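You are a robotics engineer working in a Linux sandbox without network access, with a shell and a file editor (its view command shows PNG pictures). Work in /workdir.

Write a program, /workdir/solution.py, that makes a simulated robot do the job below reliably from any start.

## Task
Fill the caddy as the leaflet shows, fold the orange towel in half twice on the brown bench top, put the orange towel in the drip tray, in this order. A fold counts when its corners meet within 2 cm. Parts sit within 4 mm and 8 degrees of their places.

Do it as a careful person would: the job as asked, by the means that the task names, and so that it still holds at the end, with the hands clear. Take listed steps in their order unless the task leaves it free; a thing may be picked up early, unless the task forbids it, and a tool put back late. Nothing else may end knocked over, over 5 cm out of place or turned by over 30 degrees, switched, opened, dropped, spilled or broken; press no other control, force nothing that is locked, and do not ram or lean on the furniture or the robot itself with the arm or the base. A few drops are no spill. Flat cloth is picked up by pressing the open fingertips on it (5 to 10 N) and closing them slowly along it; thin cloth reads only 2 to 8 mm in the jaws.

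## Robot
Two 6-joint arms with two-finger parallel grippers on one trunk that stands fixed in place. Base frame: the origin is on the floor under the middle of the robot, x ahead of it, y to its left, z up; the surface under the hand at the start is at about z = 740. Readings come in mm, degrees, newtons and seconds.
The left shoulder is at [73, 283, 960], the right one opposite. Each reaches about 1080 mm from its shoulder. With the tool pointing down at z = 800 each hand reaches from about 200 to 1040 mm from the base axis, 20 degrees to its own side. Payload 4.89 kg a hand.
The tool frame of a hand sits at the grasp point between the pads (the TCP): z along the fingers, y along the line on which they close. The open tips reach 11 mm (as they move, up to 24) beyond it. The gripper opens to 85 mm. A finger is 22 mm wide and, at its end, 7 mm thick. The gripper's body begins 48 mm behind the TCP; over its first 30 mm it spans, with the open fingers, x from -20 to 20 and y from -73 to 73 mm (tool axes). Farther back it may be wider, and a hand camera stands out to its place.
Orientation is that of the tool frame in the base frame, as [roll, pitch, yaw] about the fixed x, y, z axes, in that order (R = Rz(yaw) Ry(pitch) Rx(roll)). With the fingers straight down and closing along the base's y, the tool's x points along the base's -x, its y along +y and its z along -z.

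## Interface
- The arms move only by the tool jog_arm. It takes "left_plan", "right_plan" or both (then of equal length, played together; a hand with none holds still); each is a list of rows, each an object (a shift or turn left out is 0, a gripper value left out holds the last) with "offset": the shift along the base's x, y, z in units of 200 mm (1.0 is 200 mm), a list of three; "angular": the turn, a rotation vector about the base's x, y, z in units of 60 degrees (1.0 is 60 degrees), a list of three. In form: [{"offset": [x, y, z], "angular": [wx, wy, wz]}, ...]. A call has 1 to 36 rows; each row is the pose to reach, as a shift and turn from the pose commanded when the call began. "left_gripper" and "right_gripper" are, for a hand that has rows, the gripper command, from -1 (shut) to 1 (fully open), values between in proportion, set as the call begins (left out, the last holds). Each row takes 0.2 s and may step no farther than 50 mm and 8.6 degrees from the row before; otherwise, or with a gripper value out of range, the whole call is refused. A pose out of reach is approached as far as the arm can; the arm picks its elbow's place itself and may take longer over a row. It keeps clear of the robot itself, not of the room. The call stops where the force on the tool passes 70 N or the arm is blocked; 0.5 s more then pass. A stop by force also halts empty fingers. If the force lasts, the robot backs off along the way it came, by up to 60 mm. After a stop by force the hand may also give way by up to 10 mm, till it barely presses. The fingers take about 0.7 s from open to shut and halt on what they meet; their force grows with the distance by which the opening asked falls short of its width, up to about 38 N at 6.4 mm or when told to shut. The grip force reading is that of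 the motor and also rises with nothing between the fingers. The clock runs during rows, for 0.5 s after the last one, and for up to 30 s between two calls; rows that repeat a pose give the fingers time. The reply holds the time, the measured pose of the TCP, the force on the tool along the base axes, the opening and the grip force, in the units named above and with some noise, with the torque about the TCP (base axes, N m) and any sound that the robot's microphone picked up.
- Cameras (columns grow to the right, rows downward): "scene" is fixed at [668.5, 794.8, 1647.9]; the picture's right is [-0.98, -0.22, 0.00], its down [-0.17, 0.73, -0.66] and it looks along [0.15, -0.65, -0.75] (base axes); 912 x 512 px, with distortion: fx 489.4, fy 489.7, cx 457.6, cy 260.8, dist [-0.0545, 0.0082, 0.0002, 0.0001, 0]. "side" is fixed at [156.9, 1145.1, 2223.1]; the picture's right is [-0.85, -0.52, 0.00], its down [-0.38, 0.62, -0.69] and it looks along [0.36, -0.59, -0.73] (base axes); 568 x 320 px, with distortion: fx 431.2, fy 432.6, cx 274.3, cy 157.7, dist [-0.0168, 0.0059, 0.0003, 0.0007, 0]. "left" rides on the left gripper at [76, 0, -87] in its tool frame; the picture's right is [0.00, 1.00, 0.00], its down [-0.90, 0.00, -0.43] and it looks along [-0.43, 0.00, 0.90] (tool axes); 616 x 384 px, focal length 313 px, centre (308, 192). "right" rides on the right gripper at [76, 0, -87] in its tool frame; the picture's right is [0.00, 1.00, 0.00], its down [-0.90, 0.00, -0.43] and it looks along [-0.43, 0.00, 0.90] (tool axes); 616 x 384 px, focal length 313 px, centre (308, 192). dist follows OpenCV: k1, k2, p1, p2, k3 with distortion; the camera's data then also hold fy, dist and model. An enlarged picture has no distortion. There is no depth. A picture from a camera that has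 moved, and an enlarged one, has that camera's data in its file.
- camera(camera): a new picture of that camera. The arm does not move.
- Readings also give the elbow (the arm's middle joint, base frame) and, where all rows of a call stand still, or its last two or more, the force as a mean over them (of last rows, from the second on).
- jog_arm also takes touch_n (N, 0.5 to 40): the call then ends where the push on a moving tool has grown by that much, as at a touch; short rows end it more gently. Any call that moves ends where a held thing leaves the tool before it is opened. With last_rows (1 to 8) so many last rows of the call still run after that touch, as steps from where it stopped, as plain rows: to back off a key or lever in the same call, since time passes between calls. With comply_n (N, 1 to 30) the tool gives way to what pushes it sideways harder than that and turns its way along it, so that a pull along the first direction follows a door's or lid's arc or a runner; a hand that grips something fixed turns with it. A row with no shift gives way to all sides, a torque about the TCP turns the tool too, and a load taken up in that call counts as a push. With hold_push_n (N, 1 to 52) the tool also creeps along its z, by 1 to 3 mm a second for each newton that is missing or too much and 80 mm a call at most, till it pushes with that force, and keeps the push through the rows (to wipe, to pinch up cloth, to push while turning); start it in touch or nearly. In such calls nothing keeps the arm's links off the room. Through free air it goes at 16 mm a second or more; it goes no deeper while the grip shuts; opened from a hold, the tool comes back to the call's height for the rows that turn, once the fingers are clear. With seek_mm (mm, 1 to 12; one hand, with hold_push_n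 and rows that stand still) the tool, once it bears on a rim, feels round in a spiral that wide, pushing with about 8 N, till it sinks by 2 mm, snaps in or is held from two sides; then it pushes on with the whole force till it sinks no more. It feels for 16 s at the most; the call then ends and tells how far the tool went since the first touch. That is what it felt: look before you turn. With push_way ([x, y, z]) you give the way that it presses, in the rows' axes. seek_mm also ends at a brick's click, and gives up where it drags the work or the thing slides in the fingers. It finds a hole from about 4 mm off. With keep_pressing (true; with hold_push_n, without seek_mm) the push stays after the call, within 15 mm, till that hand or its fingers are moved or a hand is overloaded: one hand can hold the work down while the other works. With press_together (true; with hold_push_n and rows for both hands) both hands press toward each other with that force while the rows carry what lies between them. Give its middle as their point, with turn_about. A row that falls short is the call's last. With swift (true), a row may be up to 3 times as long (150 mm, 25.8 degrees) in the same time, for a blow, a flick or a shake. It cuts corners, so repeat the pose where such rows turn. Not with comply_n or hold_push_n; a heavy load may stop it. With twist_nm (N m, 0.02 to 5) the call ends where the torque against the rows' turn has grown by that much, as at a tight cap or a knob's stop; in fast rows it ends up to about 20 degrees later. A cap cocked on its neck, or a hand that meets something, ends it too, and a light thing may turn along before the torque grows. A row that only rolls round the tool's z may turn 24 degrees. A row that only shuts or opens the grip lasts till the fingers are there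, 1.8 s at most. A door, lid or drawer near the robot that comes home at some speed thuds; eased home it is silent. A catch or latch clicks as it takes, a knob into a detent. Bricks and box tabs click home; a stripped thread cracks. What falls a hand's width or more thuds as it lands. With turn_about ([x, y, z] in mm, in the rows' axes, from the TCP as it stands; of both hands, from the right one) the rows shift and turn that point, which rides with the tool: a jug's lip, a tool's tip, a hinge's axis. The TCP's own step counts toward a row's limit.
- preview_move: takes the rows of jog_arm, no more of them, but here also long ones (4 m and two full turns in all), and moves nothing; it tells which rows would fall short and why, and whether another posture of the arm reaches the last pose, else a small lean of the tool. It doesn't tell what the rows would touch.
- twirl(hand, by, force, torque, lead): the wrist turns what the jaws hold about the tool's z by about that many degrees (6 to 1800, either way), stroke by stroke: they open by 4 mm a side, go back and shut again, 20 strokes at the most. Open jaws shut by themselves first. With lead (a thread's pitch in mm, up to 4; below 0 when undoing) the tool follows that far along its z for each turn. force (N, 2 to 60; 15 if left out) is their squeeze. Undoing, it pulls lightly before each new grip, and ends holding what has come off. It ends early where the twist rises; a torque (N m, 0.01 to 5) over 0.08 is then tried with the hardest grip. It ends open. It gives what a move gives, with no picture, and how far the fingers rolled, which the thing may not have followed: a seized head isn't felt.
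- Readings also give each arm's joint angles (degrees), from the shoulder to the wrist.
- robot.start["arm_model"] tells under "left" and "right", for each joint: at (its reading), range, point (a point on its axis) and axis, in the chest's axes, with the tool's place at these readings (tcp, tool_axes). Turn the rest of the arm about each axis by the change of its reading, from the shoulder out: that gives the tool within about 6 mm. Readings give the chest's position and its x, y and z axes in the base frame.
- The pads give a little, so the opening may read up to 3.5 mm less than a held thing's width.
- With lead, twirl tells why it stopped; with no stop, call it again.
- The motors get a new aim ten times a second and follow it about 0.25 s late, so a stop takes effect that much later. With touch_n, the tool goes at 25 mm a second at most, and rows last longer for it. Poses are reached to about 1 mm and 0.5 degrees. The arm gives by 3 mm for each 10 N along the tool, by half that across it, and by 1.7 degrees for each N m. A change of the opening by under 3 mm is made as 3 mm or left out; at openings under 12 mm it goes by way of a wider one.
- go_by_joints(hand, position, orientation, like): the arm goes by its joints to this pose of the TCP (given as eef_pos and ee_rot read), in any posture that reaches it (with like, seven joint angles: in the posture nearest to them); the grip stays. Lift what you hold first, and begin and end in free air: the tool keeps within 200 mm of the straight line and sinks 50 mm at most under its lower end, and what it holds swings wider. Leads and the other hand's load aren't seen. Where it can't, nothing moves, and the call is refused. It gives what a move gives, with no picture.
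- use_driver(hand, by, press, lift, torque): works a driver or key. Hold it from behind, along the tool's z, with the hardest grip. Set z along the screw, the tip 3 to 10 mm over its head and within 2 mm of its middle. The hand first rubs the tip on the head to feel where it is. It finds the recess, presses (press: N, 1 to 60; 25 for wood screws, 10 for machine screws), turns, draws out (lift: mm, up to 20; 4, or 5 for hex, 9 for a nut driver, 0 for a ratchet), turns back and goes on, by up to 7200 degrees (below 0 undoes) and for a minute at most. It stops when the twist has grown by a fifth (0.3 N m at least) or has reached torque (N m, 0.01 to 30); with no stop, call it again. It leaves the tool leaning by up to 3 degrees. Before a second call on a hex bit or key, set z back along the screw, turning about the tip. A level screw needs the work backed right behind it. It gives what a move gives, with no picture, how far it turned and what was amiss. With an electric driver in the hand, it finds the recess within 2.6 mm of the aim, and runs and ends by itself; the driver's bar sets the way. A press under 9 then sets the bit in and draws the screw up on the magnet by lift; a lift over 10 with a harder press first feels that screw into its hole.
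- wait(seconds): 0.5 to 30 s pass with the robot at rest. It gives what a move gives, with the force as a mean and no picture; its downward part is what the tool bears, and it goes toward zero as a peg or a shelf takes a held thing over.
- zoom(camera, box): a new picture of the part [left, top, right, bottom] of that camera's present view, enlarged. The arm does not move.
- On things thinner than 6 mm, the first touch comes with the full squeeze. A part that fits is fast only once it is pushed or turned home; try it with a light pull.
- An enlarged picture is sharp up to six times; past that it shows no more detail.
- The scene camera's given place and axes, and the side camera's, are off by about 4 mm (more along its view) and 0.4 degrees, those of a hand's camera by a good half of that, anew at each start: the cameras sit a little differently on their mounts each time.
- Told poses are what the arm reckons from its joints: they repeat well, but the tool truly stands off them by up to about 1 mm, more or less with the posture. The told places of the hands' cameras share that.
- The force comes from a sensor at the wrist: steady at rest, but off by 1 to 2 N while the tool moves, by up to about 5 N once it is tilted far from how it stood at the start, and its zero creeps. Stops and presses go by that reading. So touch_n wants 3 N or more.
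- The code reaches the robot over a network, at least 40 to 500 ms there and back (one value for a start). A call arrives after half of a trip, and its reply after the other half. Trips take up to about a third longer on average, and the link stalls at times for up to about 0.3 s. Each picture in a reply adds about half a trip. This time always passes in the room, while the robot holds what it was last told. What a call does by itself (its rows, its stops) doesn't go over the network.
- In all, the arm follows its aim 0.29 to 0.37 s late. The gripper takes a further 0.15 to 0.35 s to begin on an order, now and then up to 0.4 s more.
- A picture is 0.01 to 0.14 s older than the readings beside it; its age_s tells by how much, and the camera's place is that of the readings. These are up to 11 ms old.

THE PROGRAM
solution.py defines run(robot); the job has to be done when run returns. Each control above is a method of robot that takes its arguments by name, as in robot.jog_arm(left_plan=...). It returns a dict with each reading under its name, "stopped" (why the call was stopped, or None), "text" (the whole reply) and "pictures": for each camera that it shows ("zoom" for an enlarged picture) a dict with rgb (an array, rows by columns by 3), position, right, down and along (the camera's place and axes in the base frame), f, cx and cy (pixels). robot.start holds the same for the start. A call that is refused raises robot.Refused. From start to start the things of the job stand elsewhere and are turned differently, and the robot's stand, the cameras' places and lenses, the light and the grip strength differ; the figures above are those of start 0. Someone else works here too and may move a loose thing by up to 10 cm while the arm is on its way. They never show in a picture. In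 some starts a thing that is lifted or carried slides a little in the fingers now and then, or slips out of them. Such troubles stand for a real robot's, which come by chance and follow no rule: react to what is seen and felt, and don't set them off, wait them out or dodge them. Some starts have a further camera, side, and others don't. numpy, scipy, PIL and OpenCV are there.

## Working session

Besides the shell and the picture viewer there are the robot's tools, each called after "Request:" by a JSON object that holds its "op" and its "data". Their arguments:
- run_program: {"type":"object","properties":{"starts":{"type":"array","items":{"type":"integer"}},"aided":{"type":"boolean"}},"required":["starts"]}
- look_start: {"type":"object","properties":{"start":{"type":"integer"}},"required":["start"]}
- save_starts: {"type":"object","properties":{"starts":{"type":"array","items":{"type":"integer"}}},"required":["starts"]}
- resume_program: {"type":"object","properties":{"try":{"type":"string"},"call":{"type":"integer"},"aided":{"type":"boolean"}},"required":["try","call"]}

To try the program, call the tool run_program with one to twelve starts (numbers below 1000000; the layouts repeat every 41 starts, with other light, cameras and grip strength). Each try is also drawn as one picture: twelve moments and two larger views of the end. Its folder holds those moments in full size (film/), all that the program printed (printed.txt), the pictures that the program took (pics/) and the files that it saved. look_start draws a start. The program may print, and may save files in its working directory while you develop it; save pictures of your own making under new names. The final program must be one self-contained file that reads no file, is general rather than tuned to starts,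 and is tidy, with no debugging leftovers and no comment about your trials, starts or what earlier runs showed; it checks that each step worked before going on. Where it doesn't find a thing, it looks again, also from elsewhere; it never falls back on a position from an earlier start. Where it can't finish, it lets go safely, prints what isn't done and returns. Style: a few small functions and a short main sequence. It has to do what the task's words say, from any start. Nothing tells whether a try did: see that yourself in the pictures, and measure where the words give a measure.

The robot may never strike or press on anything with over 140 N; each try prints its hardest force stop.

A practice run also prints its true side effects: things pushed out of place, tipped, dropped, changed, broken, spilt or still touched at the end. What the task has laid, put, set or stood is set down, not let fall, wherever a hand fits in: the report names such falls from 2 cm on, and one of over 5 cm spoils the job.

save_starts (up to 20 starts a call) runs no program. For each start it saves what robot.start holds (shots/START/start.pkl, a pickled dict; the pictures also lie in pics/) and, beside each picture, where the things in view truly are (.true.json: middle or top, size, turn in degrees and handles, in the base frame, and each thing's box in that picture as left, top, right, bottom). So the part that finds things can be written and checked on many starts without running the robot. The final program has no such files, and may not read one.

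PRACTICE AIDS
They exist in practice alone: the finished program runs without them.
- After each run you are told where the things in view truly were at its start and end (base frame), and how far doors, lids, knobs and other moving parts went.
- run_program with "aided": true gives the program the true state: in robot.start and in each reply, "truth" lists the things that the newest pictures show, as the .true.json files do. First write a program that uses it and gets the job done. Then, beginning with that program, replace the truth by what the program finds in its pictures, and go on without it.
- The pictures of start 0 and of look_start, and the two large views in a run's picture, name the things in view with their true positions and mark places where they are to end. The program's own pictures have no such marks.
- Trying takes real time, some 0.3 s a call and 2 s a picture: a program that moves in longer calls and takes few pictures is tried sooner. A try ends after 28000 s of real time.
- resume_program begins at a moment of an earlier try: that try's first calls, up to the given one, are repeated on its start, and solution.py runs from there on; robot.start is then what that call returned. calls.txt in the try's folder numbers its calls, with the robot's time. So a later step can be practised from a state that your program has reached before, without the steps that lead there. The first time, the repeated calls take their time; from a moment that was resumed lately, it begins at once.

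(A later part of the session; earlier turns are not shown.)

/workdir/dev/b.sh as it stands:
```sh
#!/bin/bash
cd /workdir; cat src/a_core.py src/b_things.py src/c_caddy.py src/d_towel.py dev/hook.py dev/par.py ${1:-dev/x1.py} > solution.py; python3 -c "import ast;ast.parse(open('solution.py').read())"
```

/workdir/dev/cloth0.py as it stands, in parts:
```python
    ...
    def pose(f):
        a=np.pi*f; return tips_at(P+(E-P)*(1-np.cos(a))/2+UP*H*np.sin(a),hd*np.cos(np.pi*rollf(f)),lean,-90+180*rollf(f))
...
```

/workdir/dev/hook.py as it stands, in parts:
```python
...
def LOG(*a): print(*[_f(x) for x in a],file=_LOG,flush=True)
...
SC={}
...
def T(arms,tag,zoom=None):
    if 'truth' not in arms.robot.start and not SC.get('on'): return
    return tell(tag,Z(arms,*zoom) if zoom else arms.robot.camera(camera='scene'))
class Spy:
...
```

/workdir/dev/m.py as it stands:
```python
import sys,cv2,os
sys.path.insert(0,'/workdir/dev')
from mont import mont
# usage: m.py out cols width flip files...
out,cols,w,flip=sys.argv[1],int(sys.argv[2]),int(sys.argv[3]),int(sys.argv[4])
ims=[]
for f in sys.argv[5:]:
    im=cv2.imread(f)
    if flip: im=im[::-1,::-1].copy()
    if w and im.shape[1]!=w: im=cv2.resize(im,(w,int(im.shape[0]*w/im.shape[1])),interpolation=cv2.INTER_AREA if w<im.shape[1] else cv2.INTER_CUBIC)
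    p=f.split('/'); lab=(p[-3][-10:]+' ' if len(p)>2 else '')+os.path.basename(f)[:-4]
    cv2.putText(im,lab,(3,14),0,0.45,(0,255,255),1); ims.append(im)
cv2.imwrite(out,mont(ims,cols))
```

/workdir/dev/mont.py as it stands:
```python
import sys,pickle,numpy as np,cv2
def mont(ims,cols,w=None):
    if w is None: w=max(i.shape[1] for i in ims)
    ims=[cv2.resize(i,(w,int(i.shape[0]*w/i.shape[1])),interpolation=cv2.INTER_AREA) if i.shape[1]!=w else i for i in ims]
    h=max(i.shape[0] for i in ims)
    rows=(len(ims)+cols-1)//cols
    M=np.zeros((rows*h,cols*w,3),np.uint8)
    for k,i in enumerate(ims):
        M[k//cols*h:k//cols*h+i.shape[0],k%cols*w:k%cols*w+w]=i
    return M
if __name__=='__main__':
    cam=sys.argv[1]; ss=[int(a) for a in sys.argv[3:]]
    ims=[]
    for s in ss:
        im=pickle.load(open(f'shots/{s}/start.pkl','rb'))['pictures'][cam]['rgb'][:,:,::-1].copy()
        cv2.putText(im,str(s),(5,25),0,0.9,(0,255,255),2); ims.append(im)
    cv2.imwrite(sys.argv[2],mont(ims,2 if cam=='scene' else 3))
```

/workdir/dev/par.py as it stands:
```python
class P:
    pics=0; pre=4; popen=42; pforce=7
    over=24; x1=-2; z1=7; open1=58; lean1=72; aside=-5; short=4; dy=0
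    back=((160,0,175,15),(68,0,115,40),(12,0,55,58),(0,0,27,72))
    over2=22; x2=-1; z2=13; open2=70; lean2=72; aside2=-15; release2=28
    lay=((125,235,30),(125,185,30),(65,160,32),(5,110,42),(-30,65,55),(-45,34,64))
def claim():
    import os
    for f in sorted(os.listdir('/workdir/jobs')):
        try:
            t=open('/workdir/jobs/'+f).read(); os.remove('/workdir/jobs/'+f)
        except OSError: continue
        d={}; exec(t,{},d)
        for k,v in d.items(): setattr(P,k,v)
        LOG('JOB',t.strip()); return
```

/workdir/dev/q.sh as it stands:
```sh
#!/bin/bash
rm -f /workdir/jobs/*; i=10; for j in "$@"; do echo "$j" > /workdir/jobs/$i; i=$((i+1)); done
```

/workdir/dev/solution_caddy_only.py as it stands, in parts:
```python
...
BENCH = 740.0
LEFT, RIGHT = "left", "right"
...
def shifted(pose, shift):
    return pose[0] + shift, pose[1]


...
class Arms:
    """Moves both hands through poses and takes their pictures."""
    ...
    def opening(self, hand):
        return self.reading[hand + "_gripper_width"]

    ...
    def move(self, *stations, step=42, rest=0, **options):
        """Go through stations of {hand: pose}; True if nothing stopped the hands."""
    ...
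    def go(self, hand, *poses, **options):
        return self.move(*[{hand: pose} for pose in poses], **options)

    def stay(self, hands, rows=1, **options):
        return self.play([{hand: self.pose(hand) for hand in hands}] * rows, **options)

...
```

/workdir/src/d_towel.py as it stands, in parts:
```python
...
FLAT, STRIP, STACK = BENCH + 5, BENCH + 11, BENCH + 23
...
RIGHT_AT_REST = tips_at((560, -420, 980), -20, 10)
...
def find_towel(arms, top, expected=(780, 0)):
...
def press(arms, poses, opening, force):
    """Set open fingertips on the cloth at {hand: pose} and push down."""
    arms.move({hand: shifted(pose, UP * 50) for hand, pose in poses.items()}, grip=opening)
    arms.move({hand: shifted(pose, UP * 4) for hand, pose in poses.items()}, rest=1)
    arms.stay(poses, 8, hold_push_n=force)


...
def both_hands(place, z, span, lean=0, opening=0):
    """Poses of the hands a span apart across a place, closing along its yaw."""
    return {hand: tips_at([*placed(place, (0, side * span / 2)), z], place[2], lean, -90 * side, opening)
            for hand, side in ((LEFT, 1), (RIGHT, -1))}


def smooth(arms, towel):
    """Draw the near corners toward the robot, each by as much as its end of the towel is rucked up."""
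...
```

Request:
{"op": "run_program", "data": {"starts": [1,2,13], "aided": true}}

```text
start 1: the program ran to its end; ended at 99 s after 42 calls; force stops 0; side effects: none; picture: runs/049_start1/film.png
truly, at the start (base frame, mm): mains filter middle [962.0, 286.0, 767.0], turned -71.0 degrees; grease tub middle [833.0, 486.0, 759.0], turned -71.0 degrees; blanking cap middle [845.0, 256.0, 750.0], turned -83.0 degrees; door catch middle [908.0, 266.0, 754.0], turned -79.0 degrees; sealed bearing middle [844.0, 347.0, 747.0], turned -106.0 degrees; thermostat middle [976.0, 494.0, 755.0], turned -86.0 degrees; tape reel middle [942.0, 373.0, 748.0], turned -64.0 degrees; motor brush middle [856.0, 420.0, 754.0], turned -67.0 degrees; orange towel middle [805.0, -15.0, 744.0], its own corners [[671.0, -225.0, 743.0], [944.0, -225.0, 743.0], [953.0, 192.0, 743.0], [657.0, 194.0, 744.0]], 99% lying open; brown bench top top [960.0, 0.0, 740.0], turned -90.0 degrees; drip top [833.0, -435.0, 744.0], turned -81.0 degrees; spares caddy middle [710.0, 370.0, 748.0], turned -90.0 degrees
truly, at the end (base frame, mm): mains filter middle [962.0, 286.0, 767.0], turned -71.0 degrees; grease tub middle [833.0, 486.0, 759.0], turned -71.0 degrees; blanking cap middle [845.0, 256.0, 750.0], turned -83.0 degrees; door catch middle [908.0, 266.0, 754.0], turned -79.0 degrees; sealed bearing middle [844.0, 347.0, 747.0], turned -106.0 degrees; thermostat middle [976.0, 494.0, 755.0], turned -86.0 degrees; tape reel middle [942.0, 373.0, 748.0], turned -64.0 degrees; motor brush middle [856.0, 420.0, 754.0], turned -67.0 degrees; orange towel middle [665.0, -10.0, 746.0], its own corners [[600.0, -217.0, 749.0], [601.0, -218.0, 743.0], [602.0, 198.0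, 744.0], [602.0, 199.0, 750.0]], 52% lying open; brown bench top top [960.0, 0.0, 740.0], turned -90.0 degrees; drip top [833.0, -435.0, 744.0], turned -81.0 degrees; drip tray middle [833.0, -435.0, 752.0], turned -81.0 degrees; spares caddy middle [710.0, 370.0, 748.0], turned -90.0 degrees; leaflet middle [1110.0, 180.0, 873.0], turned -85.0 degrees

start 2: the program ran to its end; ended at 89 s after 42 calls; force stops 0; side effects: none; picture: runs/049_start2/film.png
truly, at the start (base frame, mm): mains filter middle [871.0, 218.0, 767.0], turned -57.0 degrees; grease tub middle [856.0, 482.0, 759.0], turned -77.0 degrees; blanking cap middle [942.0, 262.0, 750.0], turned -57.0 degrees; door catch middle [1003.0, 261.0, 754.0], turned -66.0 degrees; sealed bearing middle [852.0, 337.0, 747.0], turned -75.0 degrees; thermostat middle [1011.0, 439.0, 755.0], turned -83.0 degrees; tape reel middle [931.0, 340.0, 748.0], turned -81.0 degrees; motor brush middle [896.0, 409.0, 754.0], turned -99.0 degrees; orange towel middle [805.0, -15.0, 744.0], its own corners [[671.0, -225.0, 743.0], [944.0, -225.0, 743.0], [953.0, 192.0, 743.0], [657.0, 194.0, 744.0]], 99% lying open; brown bench top top [960.0, 0.0, 740.0], turned -90.0 degrees; drip top [850.0, -425.0, 744.0], turned -69.0 degrees; spares caddy middle [710.0, 370.0, 748.0], turned -90.0 degrees; drip tray middle [850.0, -425.0, 752.0], turned -69.0 degrees
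truly, at the end (base frame, mm): mains filter middle [871.0, 218.0, 767.0], turned -57.0 degrees; grease tub middle [856.0, 482.0, 759.0], turned -77.0 degrees; blanking cap middle [942.0, 262.0, 750.0], turned -57.0 degrees; door catch middle [1003.0, 261.0, 754.0], turned -66.0 degrees; sealed bearing middle [852.0, 337.0, 747.0], turned -75.0 degrees; thermostat middle [1011.0, 439.0, 755.0], turned -83.0 degrees; tape reel middle [931.0, 340.0, 748.0], turned -81.0 degrees; motor brush middle [896.0, 409.0, 754.0], turned -99.0 degrees; orange towel middle [666.0, -13.0, 746.0], its own corners [[609.0, -225.0, 748.0], [602.0, -218.0, 743.0], [599.0, 198.0, 744.0], [599.0, 192.0, 750.0]], 52% lying open; brown bench top top [960.0, 0.0, 740.0], turned -90.0 degrees; drip top [850.0, -425.0, 744.0], turned -69.0 degrees; drip tray middle [850.0, -425.0, 752.0], turned -69.0 degrees; spares caddy middle [710.0, 370.0, 748.0], turned -90.0 degrees

start 13: the program ran to its end; ended at 80 s after 42 calls; force stops 0; side effects: none; picture: runs/049_start13/film.png
truly, at the start (base frame, mm): mains filter middle [913.0, 262.0, 767.0], turned -87.0 degrees; grease tub middle [871.0, 525.0, 759.0], turned -106.0 degrees; blanking cap middle [848.0, 233.0, 750.0], turned -74.0 degrees; door catch middle [902.0, 346.0, 754.0], turned -75.0 degrees; sealed bearing middle [841.0, 348.0, 747.0], turned -82.0 degrees; thermostat middle [955.0, 501.0, 755.0], turned -69.0 degrees; tape reel middle [971.0, 369.0, 748.0], turned -74.0 degrees; motor brush middle [867.0, 439.0, 754.0], turned -102.0 degrees; orange towel middle [805.0, -15.0, 744.0], its own corners [[671.0, -225.0, 743.0], [944.0, -225.0, 743.0], [953.0, 192.0, 743.0], [657.0, 194.0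, 744.0]], 99% lying open; brown bench top top [960.0, 0.0, 740.0], turned -90.0 degrees; drip top [783.0, -401.0, 744.0], turned -78.0 degrees; spares caddy middle [710.0, 370.0, 748.0], turned -90.0 degrees
truly, at the end (base frame, mm): mains filter middle [913.0, 262.0, 767.0], turned -87.0 degrees; grease tub middle [871.0, 525.0, 759.0], turned -106.0 degrees; blanking cap middle [848.0, 233.0, 750.0], turned -74.0 degrees; door catch middle [902.0, 346.0, 754.0], turned -75.0 degrees; sealed bearing middle [841.0, 348.0, 747.0], turned -82.0 degrees; thermostat middle [955.0, 501.0, 755.0], turned -69.0 degrees; tape reel middle [971.0, 369.0, 748.0], turned -74.0 degrees; motor brush middle [867.0, 439.0, 754.0], turned -102.0 degrees; orange towel middle [664.0, -12.0, 746.0], its own corners [[602.0, -220.0, 749.0], [601.0, -220.0, 743.0], [601.0, 197.0, 744.0], [602.0, 197.0, 750.0]], 51% lying open; brown bench top top [960.0, 0.0, 740.0], turned -90.0 degrees; drip top [783.0, -401.0, 744.0], turned -78.0 degrees; drip tray middle [783.0, -401.0, 752.0], turned -78.0 degrees; spares caddy middle [710.0, 370.0, 748.0], turned -90.0 degrees
```

```bash
cd /workdir; for d in runs/049_*; do echo $d; tail -n +8 $d/log.txt; done
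```

```text
runs/049_start1
towel [[671 -226] [944 -227] [954 194] [658 196]] [806 -30 0.00] [297 451] 0.90
   TRUE  [[636 -222 743] [934 -227 743] [943 191 743] [645 194 744]] top 746
towel [[636 -224] [934 -228] [945 192] [645 196]] [792 -15.7 -1.4] [303 425] 0.97
pressed [791 179 766] [781 -210 766] [-1.0 0.30 7.3] [-0.90 -0.40 7.6]
   TRUE pressed [[636 -222 743] [934 -227 743] [943 191 743] [645 194 744]] top 746
pinch 4.4 6.0
   TRUE pinched [[651 -221 743] [914 -227 743] [923 191 743] [665 197 744]] top 759
   TRUE hung [[505 -217 708] [517 -218 706] [512 199 707] [498 200 713]] top 854
   TRUE laid1 [[600 -217 749] [601 -218 743] [602 198 744] [602 199 750]] top 764
@fold1
   TRUE  [[600 -217 749] [601 -218 743] [602 198 744] [602 199 750]] top 753
towel [[599 -219] [748 -221] [751 198] [601 201]] [671 -10.5 -0.57] [158 422] 0.92
runs/049_start13
towel [[672 -224] [945 -222] [952 196] [656 196]] [809 -2.0 1.4] [298 500] 0.81
   TRUE  [[636 -224 743] [934 -228 743] [943 190 743] [645 194 744]] top 745
towel [[637 -223] [935 -226] [944 194] [643 195]] [792 12.1 -0.89] [303 476] 0.87
pressed [789 178 766] [782 -208 766] [0.00 -0.20 7.5] [-2.0 0.00 7.1]
   TRUE pressed [[636 -224 743] [934 -228 743] [943 190 743] [645 194 744]] top 745
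pinch 5.7 6.5
   TRUE pinched [[656 -223 743] [916 -226 743] [922 192 743] [661 195 744]] top 759
   TRUE hung [[497 -221 713] [513 -220 707] [505 197 707] [493 197 712]] top 855
   TRUE laid1 [[602 -220 749] [601 -220 743] [601 197 744] [602 197 750]] top 764
@fold1
   TRUE  [[602 -220 749] [601 -220 743] [601 197 744] [602 197 750]] top 767
towel [[603 -220] [742 -228] [745 193] [600 199]] [668 -16.4 -0.30] [151 430] 0.91
runs/049_start2
towel [[669 -225] [943 -226] [954 194] [657 197]] [805 -29 0.00] [297 451] 0.90
   TRUE  [[636 -223 743] [934 -228 743] [943 190 743] [645 194 744]] top 745
towel [[633 -224] [932 -229] [944 192] [644 197]] [790 -15.6 -1.6] [303 426] 0.97
pressed [790 178 766] [778 -210 765] [-2.0 0.10 7.0] [-2.0 0.20 7.5]
   TRUE pressed [[636 -223 743] [934 -228 743] [943 190 743] [645 194 744]] top 745
pinch 6.0 4.3
   TRUE pinched [[659 -226 743] [905 -227 743] [923 191 743] [662 193 744]] top 757
   TRUE hung [[518 -223 721] [526 -216 708] [511 200 706] [504 194 710]] top 852
   TRUE laid1 [[610 -226 748] [602 -219 743] [598 198 744] [598 192 750]] top 763
@fold1
   TRUE  [[609 -225 748] [602 -218 743] [599 198 744] [599 192 750]] top 759
towel [[602 -225] [742 -229] [747 198] [598 202]] [670 -13.9 -0.31] [154 432] 0.92
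```

```bash
cd /workdir; cat > dev/x4.py <<'E'
def run(robot):
    arms=Arms(Spy(robot)); SC['on']=1
    LOG(arms.opening(LEFT),arms.opening(RIGHT),arms.pose(LEFT)[0],arms.pose(RIGHT)[0])
    p=arms.pose(LEFT)[0]
    T(arms,'now',([p[0],p[1],p[2]-30],260))
    T(arms,'now')
E
dev/b.sh dev/x4.py
```

```text
(no output)
```

Request:
{"op": "resume_program", "data": {"try": "048_start1", "call": 31, "aided": true}}

```text
start 1: the program ran to its end; ended at 77 s after 3 calls; force stops 0; side effects: wj towel is still touched; picture: runs/050_start1/film.png
truly, at the start (base frame, mm): mains filter middle [962.0, 286.0, 767.0], turned -71.0 degrees; grease tub middle [833.0, 486.0, 759.0], turned -71.0 degrees; blanking cap middle [845.0, 256.0, 750.0], turned -83.0 degrees; door catch middle [908.0, 266.0, 754.0], turned -79.0 degrees; sealed bearing middle [844.0, 347.0, 747.0], turned -106.0 degrees; thermostat middle [976.0, 494.0, 755.0], turned -86.0 degrees; tape reel middle [942.0, 373.0, 748.0], turned -64.0 degrees; motor brush middle [856.0, 420.0, 754.0], turned -67.0 degrees; orange towel middle [805.0, -15.0, 744.0], its own corners [[671.0, -225.0, 743.0], [944.0, -225.0, 743.0], [953.0, 192.0, 743.0], [657.0, 194.0, 744.0]], 99% lying open; brown bench top top [960.0, 0.0, 740.0], turned -90.0 degrees; drip top [833.0, -435.0, 744.0], turned -81.0 degrees; spares caddy middle [710.0, 370.0, 748.0], turned -90.0 degrees
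truly, at the end (base frame, mm): mains filter middle [962.0, 286.0, 767.0], turned -71.0 degrees; grease tub middle [833.0, 486.0, 759.0], turned -71.0 degrees; blanking cap middle [845.0, 256.0, 750.0], turned -83.0 degrees; door catch middle [908.0, 266.0, 754.0], turned -79.0 degrees; sealed bearing middle [844.0, 347.0, 747.0], turned -106.0 degrees; thermostat middle [976.0, 494.0, 755.0], turned -86.0 degrees; tape reel middle [942.0, 373.0, 748.0], turned -64.0 degrees; motor brush middle [856.0, 420.0, 754.0], turned -67.0 degrees; orange towel middle [790.0, -14.0, 744.0], its own corners [[656.0, -221.0, 743.0], [915.0, -224.0, 743.0], [914.0, 194.0, 743.0], [679.0, 196.0, 744.0]], 88% lying open; brown bench top top [960.0, 0.0, 740.0], turned -90.0 degrees; drip top [833.0, -435.0, 744.0], turned -81.0 degrees; spares caddy middle [710.0, 370.0, 748.0], turned -90.0 degrees; drip tray middle [833.0, -435.0, 752.0], turned -81.0 degrees; leaflet middle [1110.0, 180.0, 873.0], turned -85.0 degrees
```

Request:
{"op": "resume_program", "data": {"try": "048_start1", "call": 32, "aided": true}}

```text
start 1: the program ran to its end; ended at 82 s after 3 calls; force stops 0; side effects: wj towel is still touched; picture: runs/051_start1/film.png
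truly, at the start (base frame, mm): mains filter middle [962.0, 286.0, 767.0], turned -71.0 degrees; grease tub middle [833.0, 486.0, 759.0], turned -71.0 degrees; blanking cap middle [845.0, 256.0, 750.0], turned -83.0 degrees; door catch middle [908.0, 266.0, 754.0], turned -79.0 degrees; sealed bearing middle [844.0, 347.0, 747.0], turned -106.0 degrees; thermostat middle [976.0, 494.0, 755.0], turned -86.0 degrees; tape reel middle [942.0, 373.0, 748.0], turned -64.0 degrees; motor brush middle [856.0, 420.0, 754.0], turned -67.0 degrees; orange towel middle [805.0, -15.0, 744.0], its own corners [[671.0, -225.0, 743.0], [944.0, -225.0, 743.0], [953.0, 192.0, 743.0], [657.0, 194.0, 744.0]], 99% lying open; brown bench top top [960.0, 0.0, 740.0], turned -90.0 degrees; drip top [833.0, -435.0, 744.0], turned -81.0 degrees; spares caddy middle [710.0, 370.0, 748.0], turned -90.0 degrees
truly, at the end (base frame, mm): mains filter middle [962.0, 286.0, 767.0], turned -71.0 degrees; grease tub middle [833.0, 486.0, 759.0], turned -71.0 degrees; blanking cap middle [845.0, 256.0, 750.0], turned -83.0 degrees; door catch middle [908.0, 266.0, 754.0], turned -79.0 degrees; sealed bearing middle [844.0, 347.0, 747.0], turned -106.0 degrees; thermostat middle [976.0, 494.0, 755.0], turned -86.0 degrees; tape reel middle [942.0, 373.0, 748.0], turned -64.0 degrees; motor brush middle [856.0, 420.0, 754.0], turned -67.0 degrees; orange towel middle [513.0, -7.0, 777.0], its own corners [[509.0, -212.0, 710.0], [519.0, -216.0, 708.0], [505.0, 201.0, 711.0], [491.0, 202.0, 732.0]], 11% lying open; brown bench top top [960.0, 0.0, 740.0], turned -90.0 degrees; drip top [833.0, -435.0, 744.0], turned -81.0 degrees; spares caddy middle [710.0, 370.0, 748.0], turned -90.0 degrees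; drip tray middle [833.0, -435.0, 752.0], turned -81.0 degrees
```

Request:
{"op": "resume_program", "data": {"try": "048_start1", "call": 33, "aided": true}}

```text
start 1: the program ran to its end; ended at 86 s after 3 calls; force stops 0; side effects: wj towel is still touched; picture: runs/052_start1/film.png
truly, at the start (base frame, mm): mains filter middle [962.0, 286.0, 767.0], turned -71.0 degrees; grease tub middle [833.0, 486.0, 759.0], turned -71.0 degrees; blanking cap middle [845.0, 256.0, 750.0], turned -83.0 degrees; door catch middle [908.0, 266.0, 754.0], turned -79.0 degrees; sealed bearing middle [844.0, 347.0, 747.0], turned -106.0 degrees; thermostat middle [976.0, 494.0, 755.0], turned -86.0 degrees; tape reel middle [942.0, 373.0, 748.0], turned -64.0 degrees; motor brush middle [856.0, 420.0, 754.0], turned -67.0 degrees; orange towel middle [805.0, -15.0, 744.0], its own corners [[671.0, -225.0, 743.0], [944.0, -225.0, 743.0], [953.0, 192.0, 743.0], [657.0, 194.0, 744.0]], 99% lying open; brown bench top top [960.0, 0.0, 740.0], turned -90.0 degrees; drip top [833.0, -435.0, 744.0], turned -81.0 degrees; spares caddy middle [710.0, 370.0, 748.0], turned -90.0 degrees
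truly, at the end (base frame, mm): mains filter middle [962.0, 286.0, 767.0], turned -71.0 degrees; grease tub middle [833.0, 486.0, 759.0], turned -71.0 degrees; blanking cap middle [845.0, 256.0, 750.0], turned -83.0 degrees; door catch middle [908.0, 266.0, 754.0], turned -79.0 degrees; sealed bearing middle [844.0, 347.0, 747.0], turned -106.0 degrees; thermostat middle [976.0, 494.0, 755.0], turned -86.0 degrees; tape reel middle [942.0, 373.0, 748.0], turned -64.0 degrees; motor brush middle [856.0, 420.0, 754.0], turned -67.0 degrees; orange towel middle [670.0, -8.0, 747.0], its own corners [[601.0, -212.0, 749.0], [602.0, -217.0, 743.0], [603.0, 200.0, 745.0], [624.0, 204.0, 749.0]], 51% lying open; drip top [833.0, -435.0, 744.0], turned -81.0 degrees; spares caddy middle [710.0, 370.0, 748.0], turned -90.0 degrees; drip tray middle [833.0, -435.0, 752.0], turned -81.0 degrees; leaflet middle [1110.0, 180.0, 873.0], turned -85.0 degrees
```

```bash
cd /workdir; for d in $(ls -d runs/* | tail -3); do echo $d; cat $d/log.txt; done
```

```text
runs/050_start1
4.4 4.4 [791 178 769] [783 -210 768]
   TRUE now [[656 -221 743] [915 -224 743] [914 194 743] [679 196 744]] top 760
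   TRUE now [[656 -221 743] [915 -224 743] [914 194 743] [679 196 744]] top 760
runs/051_start1
4.4 4.4 [530 185 862] [530 -204 863]
   TRUE now [[507 -212 710] [518 -216 708] [505 201 711] [491 202 732]] top 856
   TRUE now [[507 -212 710] [518 -216 708] [504 201 711] [490 202 732]] top 856
runs/052_start1
4.4 4.4 [745 184 772] [746 -204 772]
   TRUE now [[601 -212 749] [602 -217 743] [603 200 745] [624 204 749]] top 772
   TRUE now [[601 -212 749] [602 -217 743] [603 200 745] [624 204 749]] top 772
```

```bash
cd /workdir; ls runs/050_start1/pics; python3 dev/m.py v/a.png 2 660 0 runs/050_start1/pics/*zoom.png runs/051_start1/pics/*zoom.png runs/050_start1/pics/000_left.png runs/051_start1/pics/000_left.png
```

```text
043_scene.json
043_scene.png
044_zoom.json
044_zoom.png
045_scene.json
045_scene.png[ WARN:0@0.041] global loadsave.cpp:275 findDecoder imread_('runs/050_start1/pics/000_left.png'): can't open/read file: check file path/integrity
Traceback (most recent call last):
  File "/workdir/dev/m.py", line 10, in <module>
    if w and im.shape[1]!=w: im=cv2.resize(im,(w,int(im.shape[0]*w/im.shape[1])),interpolation=cv2.INTER_AREA if w<im.shape[1] else cv2.INTER_CUBIC)
             ^^^^^^^^
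AttributeError: 'NoneType' object has no attribute 'shape'
```

View /workdir/v/a.png

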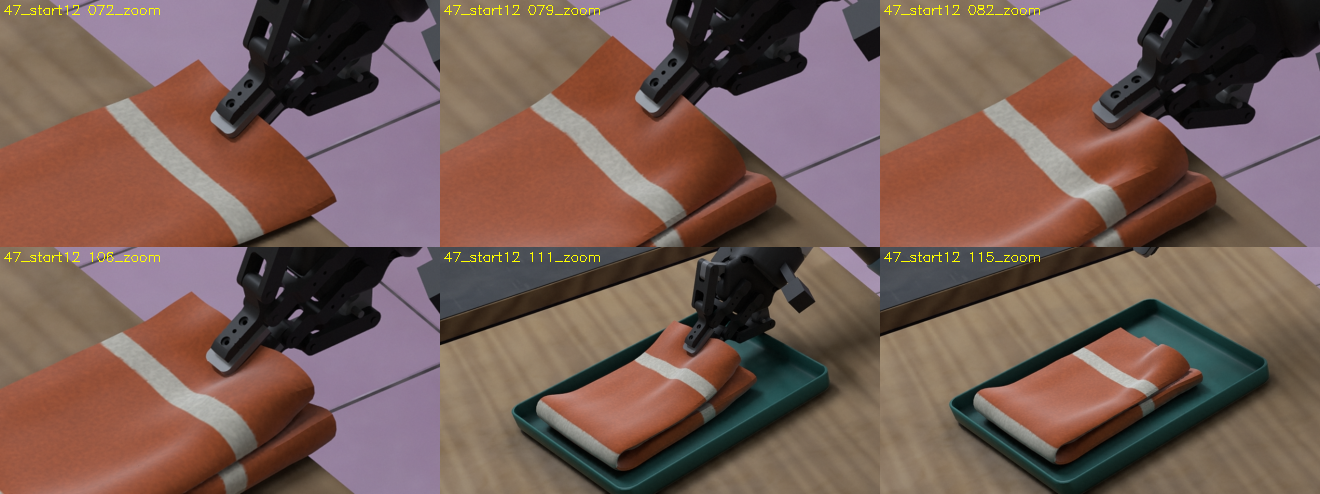

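```bash
cd /workdir; python3 dev/m.py v/a.png 2 660 0 runs/050_start1/pics/*zoom.png runs/051_start1/pics/*zoom.png runs/052_start1/pics/*zoom.png
```

```text
(no output)
```

View /workdir/v/a.png

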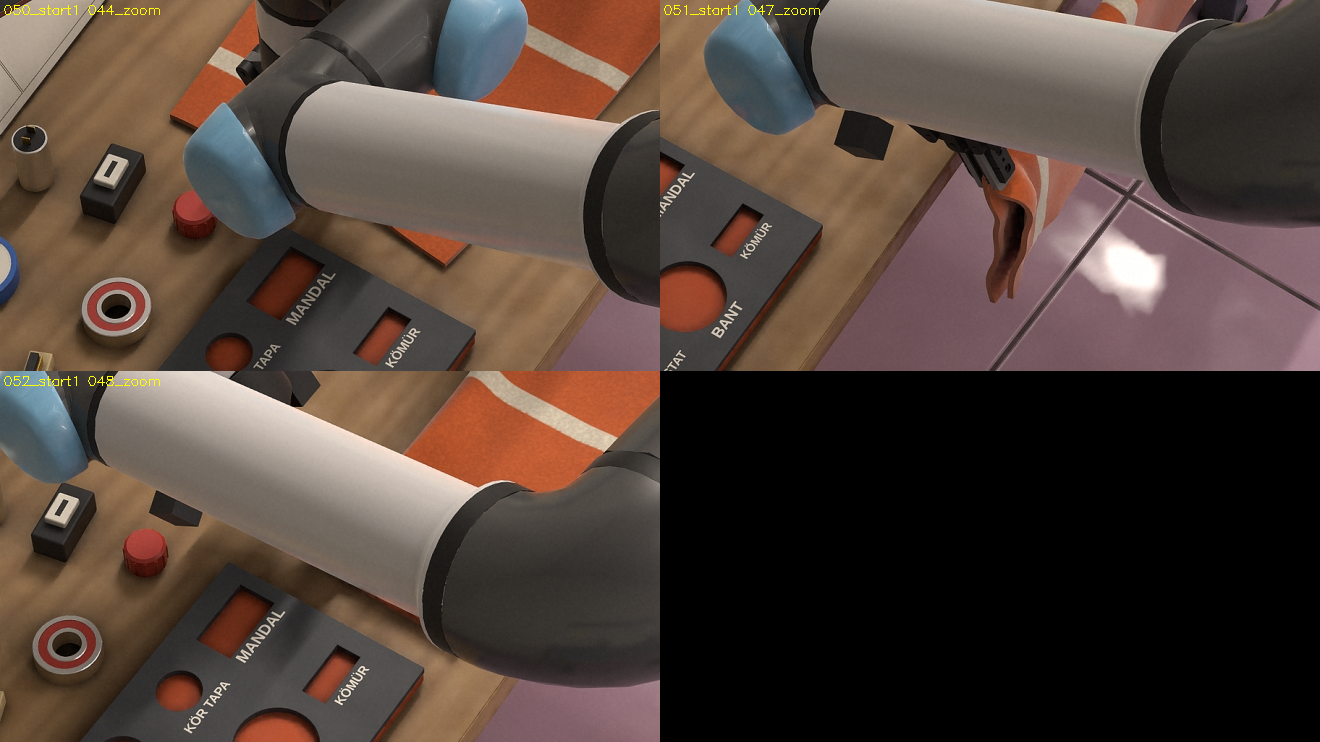

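```bash
cd /workdir; cat > dev/x5.py <<'E'
def run(robot):
    claim(); arms=Arms(Spy(robot)); SC['on']=1
    arms.go(RIGHT,RIGHT_AT_REST)
    smooth(arms,find_towel(arms,FLAT))
    C=T(arms,'flat')[:,:2]
    right,left=C[:2].mean(0),C[2:].mean(0)
    place = np.array([*(left + right) / 2, np.degrees(np.arctan2(right[0] - left[0], left[1] - right[1]))])
    span = np.linalg.norm(left - right) - 2*P.inset
    poses=both_hands(place, FLAT, span, opening=P.popen)
    poses={LEFT:shifted(poses[LEFT],[P.dl,0,0]),RIGHT:shifted(poses[RIGHT],[P.dr,0,0])}
    press(arms, poses, P.popen, P.pforce)
    arms.stay([LEFT, RIGHT], 4, grip=0, hold_push_n=P.pforce)
    o=arms.opening(LEFT), arms.opening(RIGHT)
    D=T(arms,'pinched')[:,:2]-C
    way = [both_hands((587 + x, -10, 0), BENCH + z, span, lean)
           for x, z, lean in ((-68, 150, -30), (-68, 105, -30), (35, 85, -30), (145, 12, -35))]
    arms.move(both_hands(place, BENCH + 150, span), *way[:2], step=22, rest=2)
    arms.move(*way[2:], step=22)
    E=T(arms,'laid')
    LOG('RES o',P.popen,'f',P.pforce,'in',P.inset,'| L',P.dl,':',o[0],D[3,0],-D[2,0],'->',(E[3]-E[2])[:2],'| R',P.dr,':',o[1],D[0,0],-D[1,0],'->',(E[0]-E[1])[:2])
E
sed -i 's/popen=42;/popen=42; inset=16; dl=0; dr=0;/' dev/par.py
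dev/b.sh dev/x5.py; dev/q.sh "popen=30;dl=0;dr=0" "popen=30;dl=-4;dr=4" "popen=30;dl=4;dr=-4" "popen=36;dl=0;dr=0" "popen=36;dl=-4;dr=4" "popen=36;dl=4;dr=-4" "popen=42;dl=0;dr=0" "popen=42;dl=-4;dr=4" "popen=42;dl=4;dr=-4" "popen=50;dl=0;dr=0" "popen=50;dl=-4;dr=4" "popen=50;dl=4;dr=-4"
```

```text
(no output)
```

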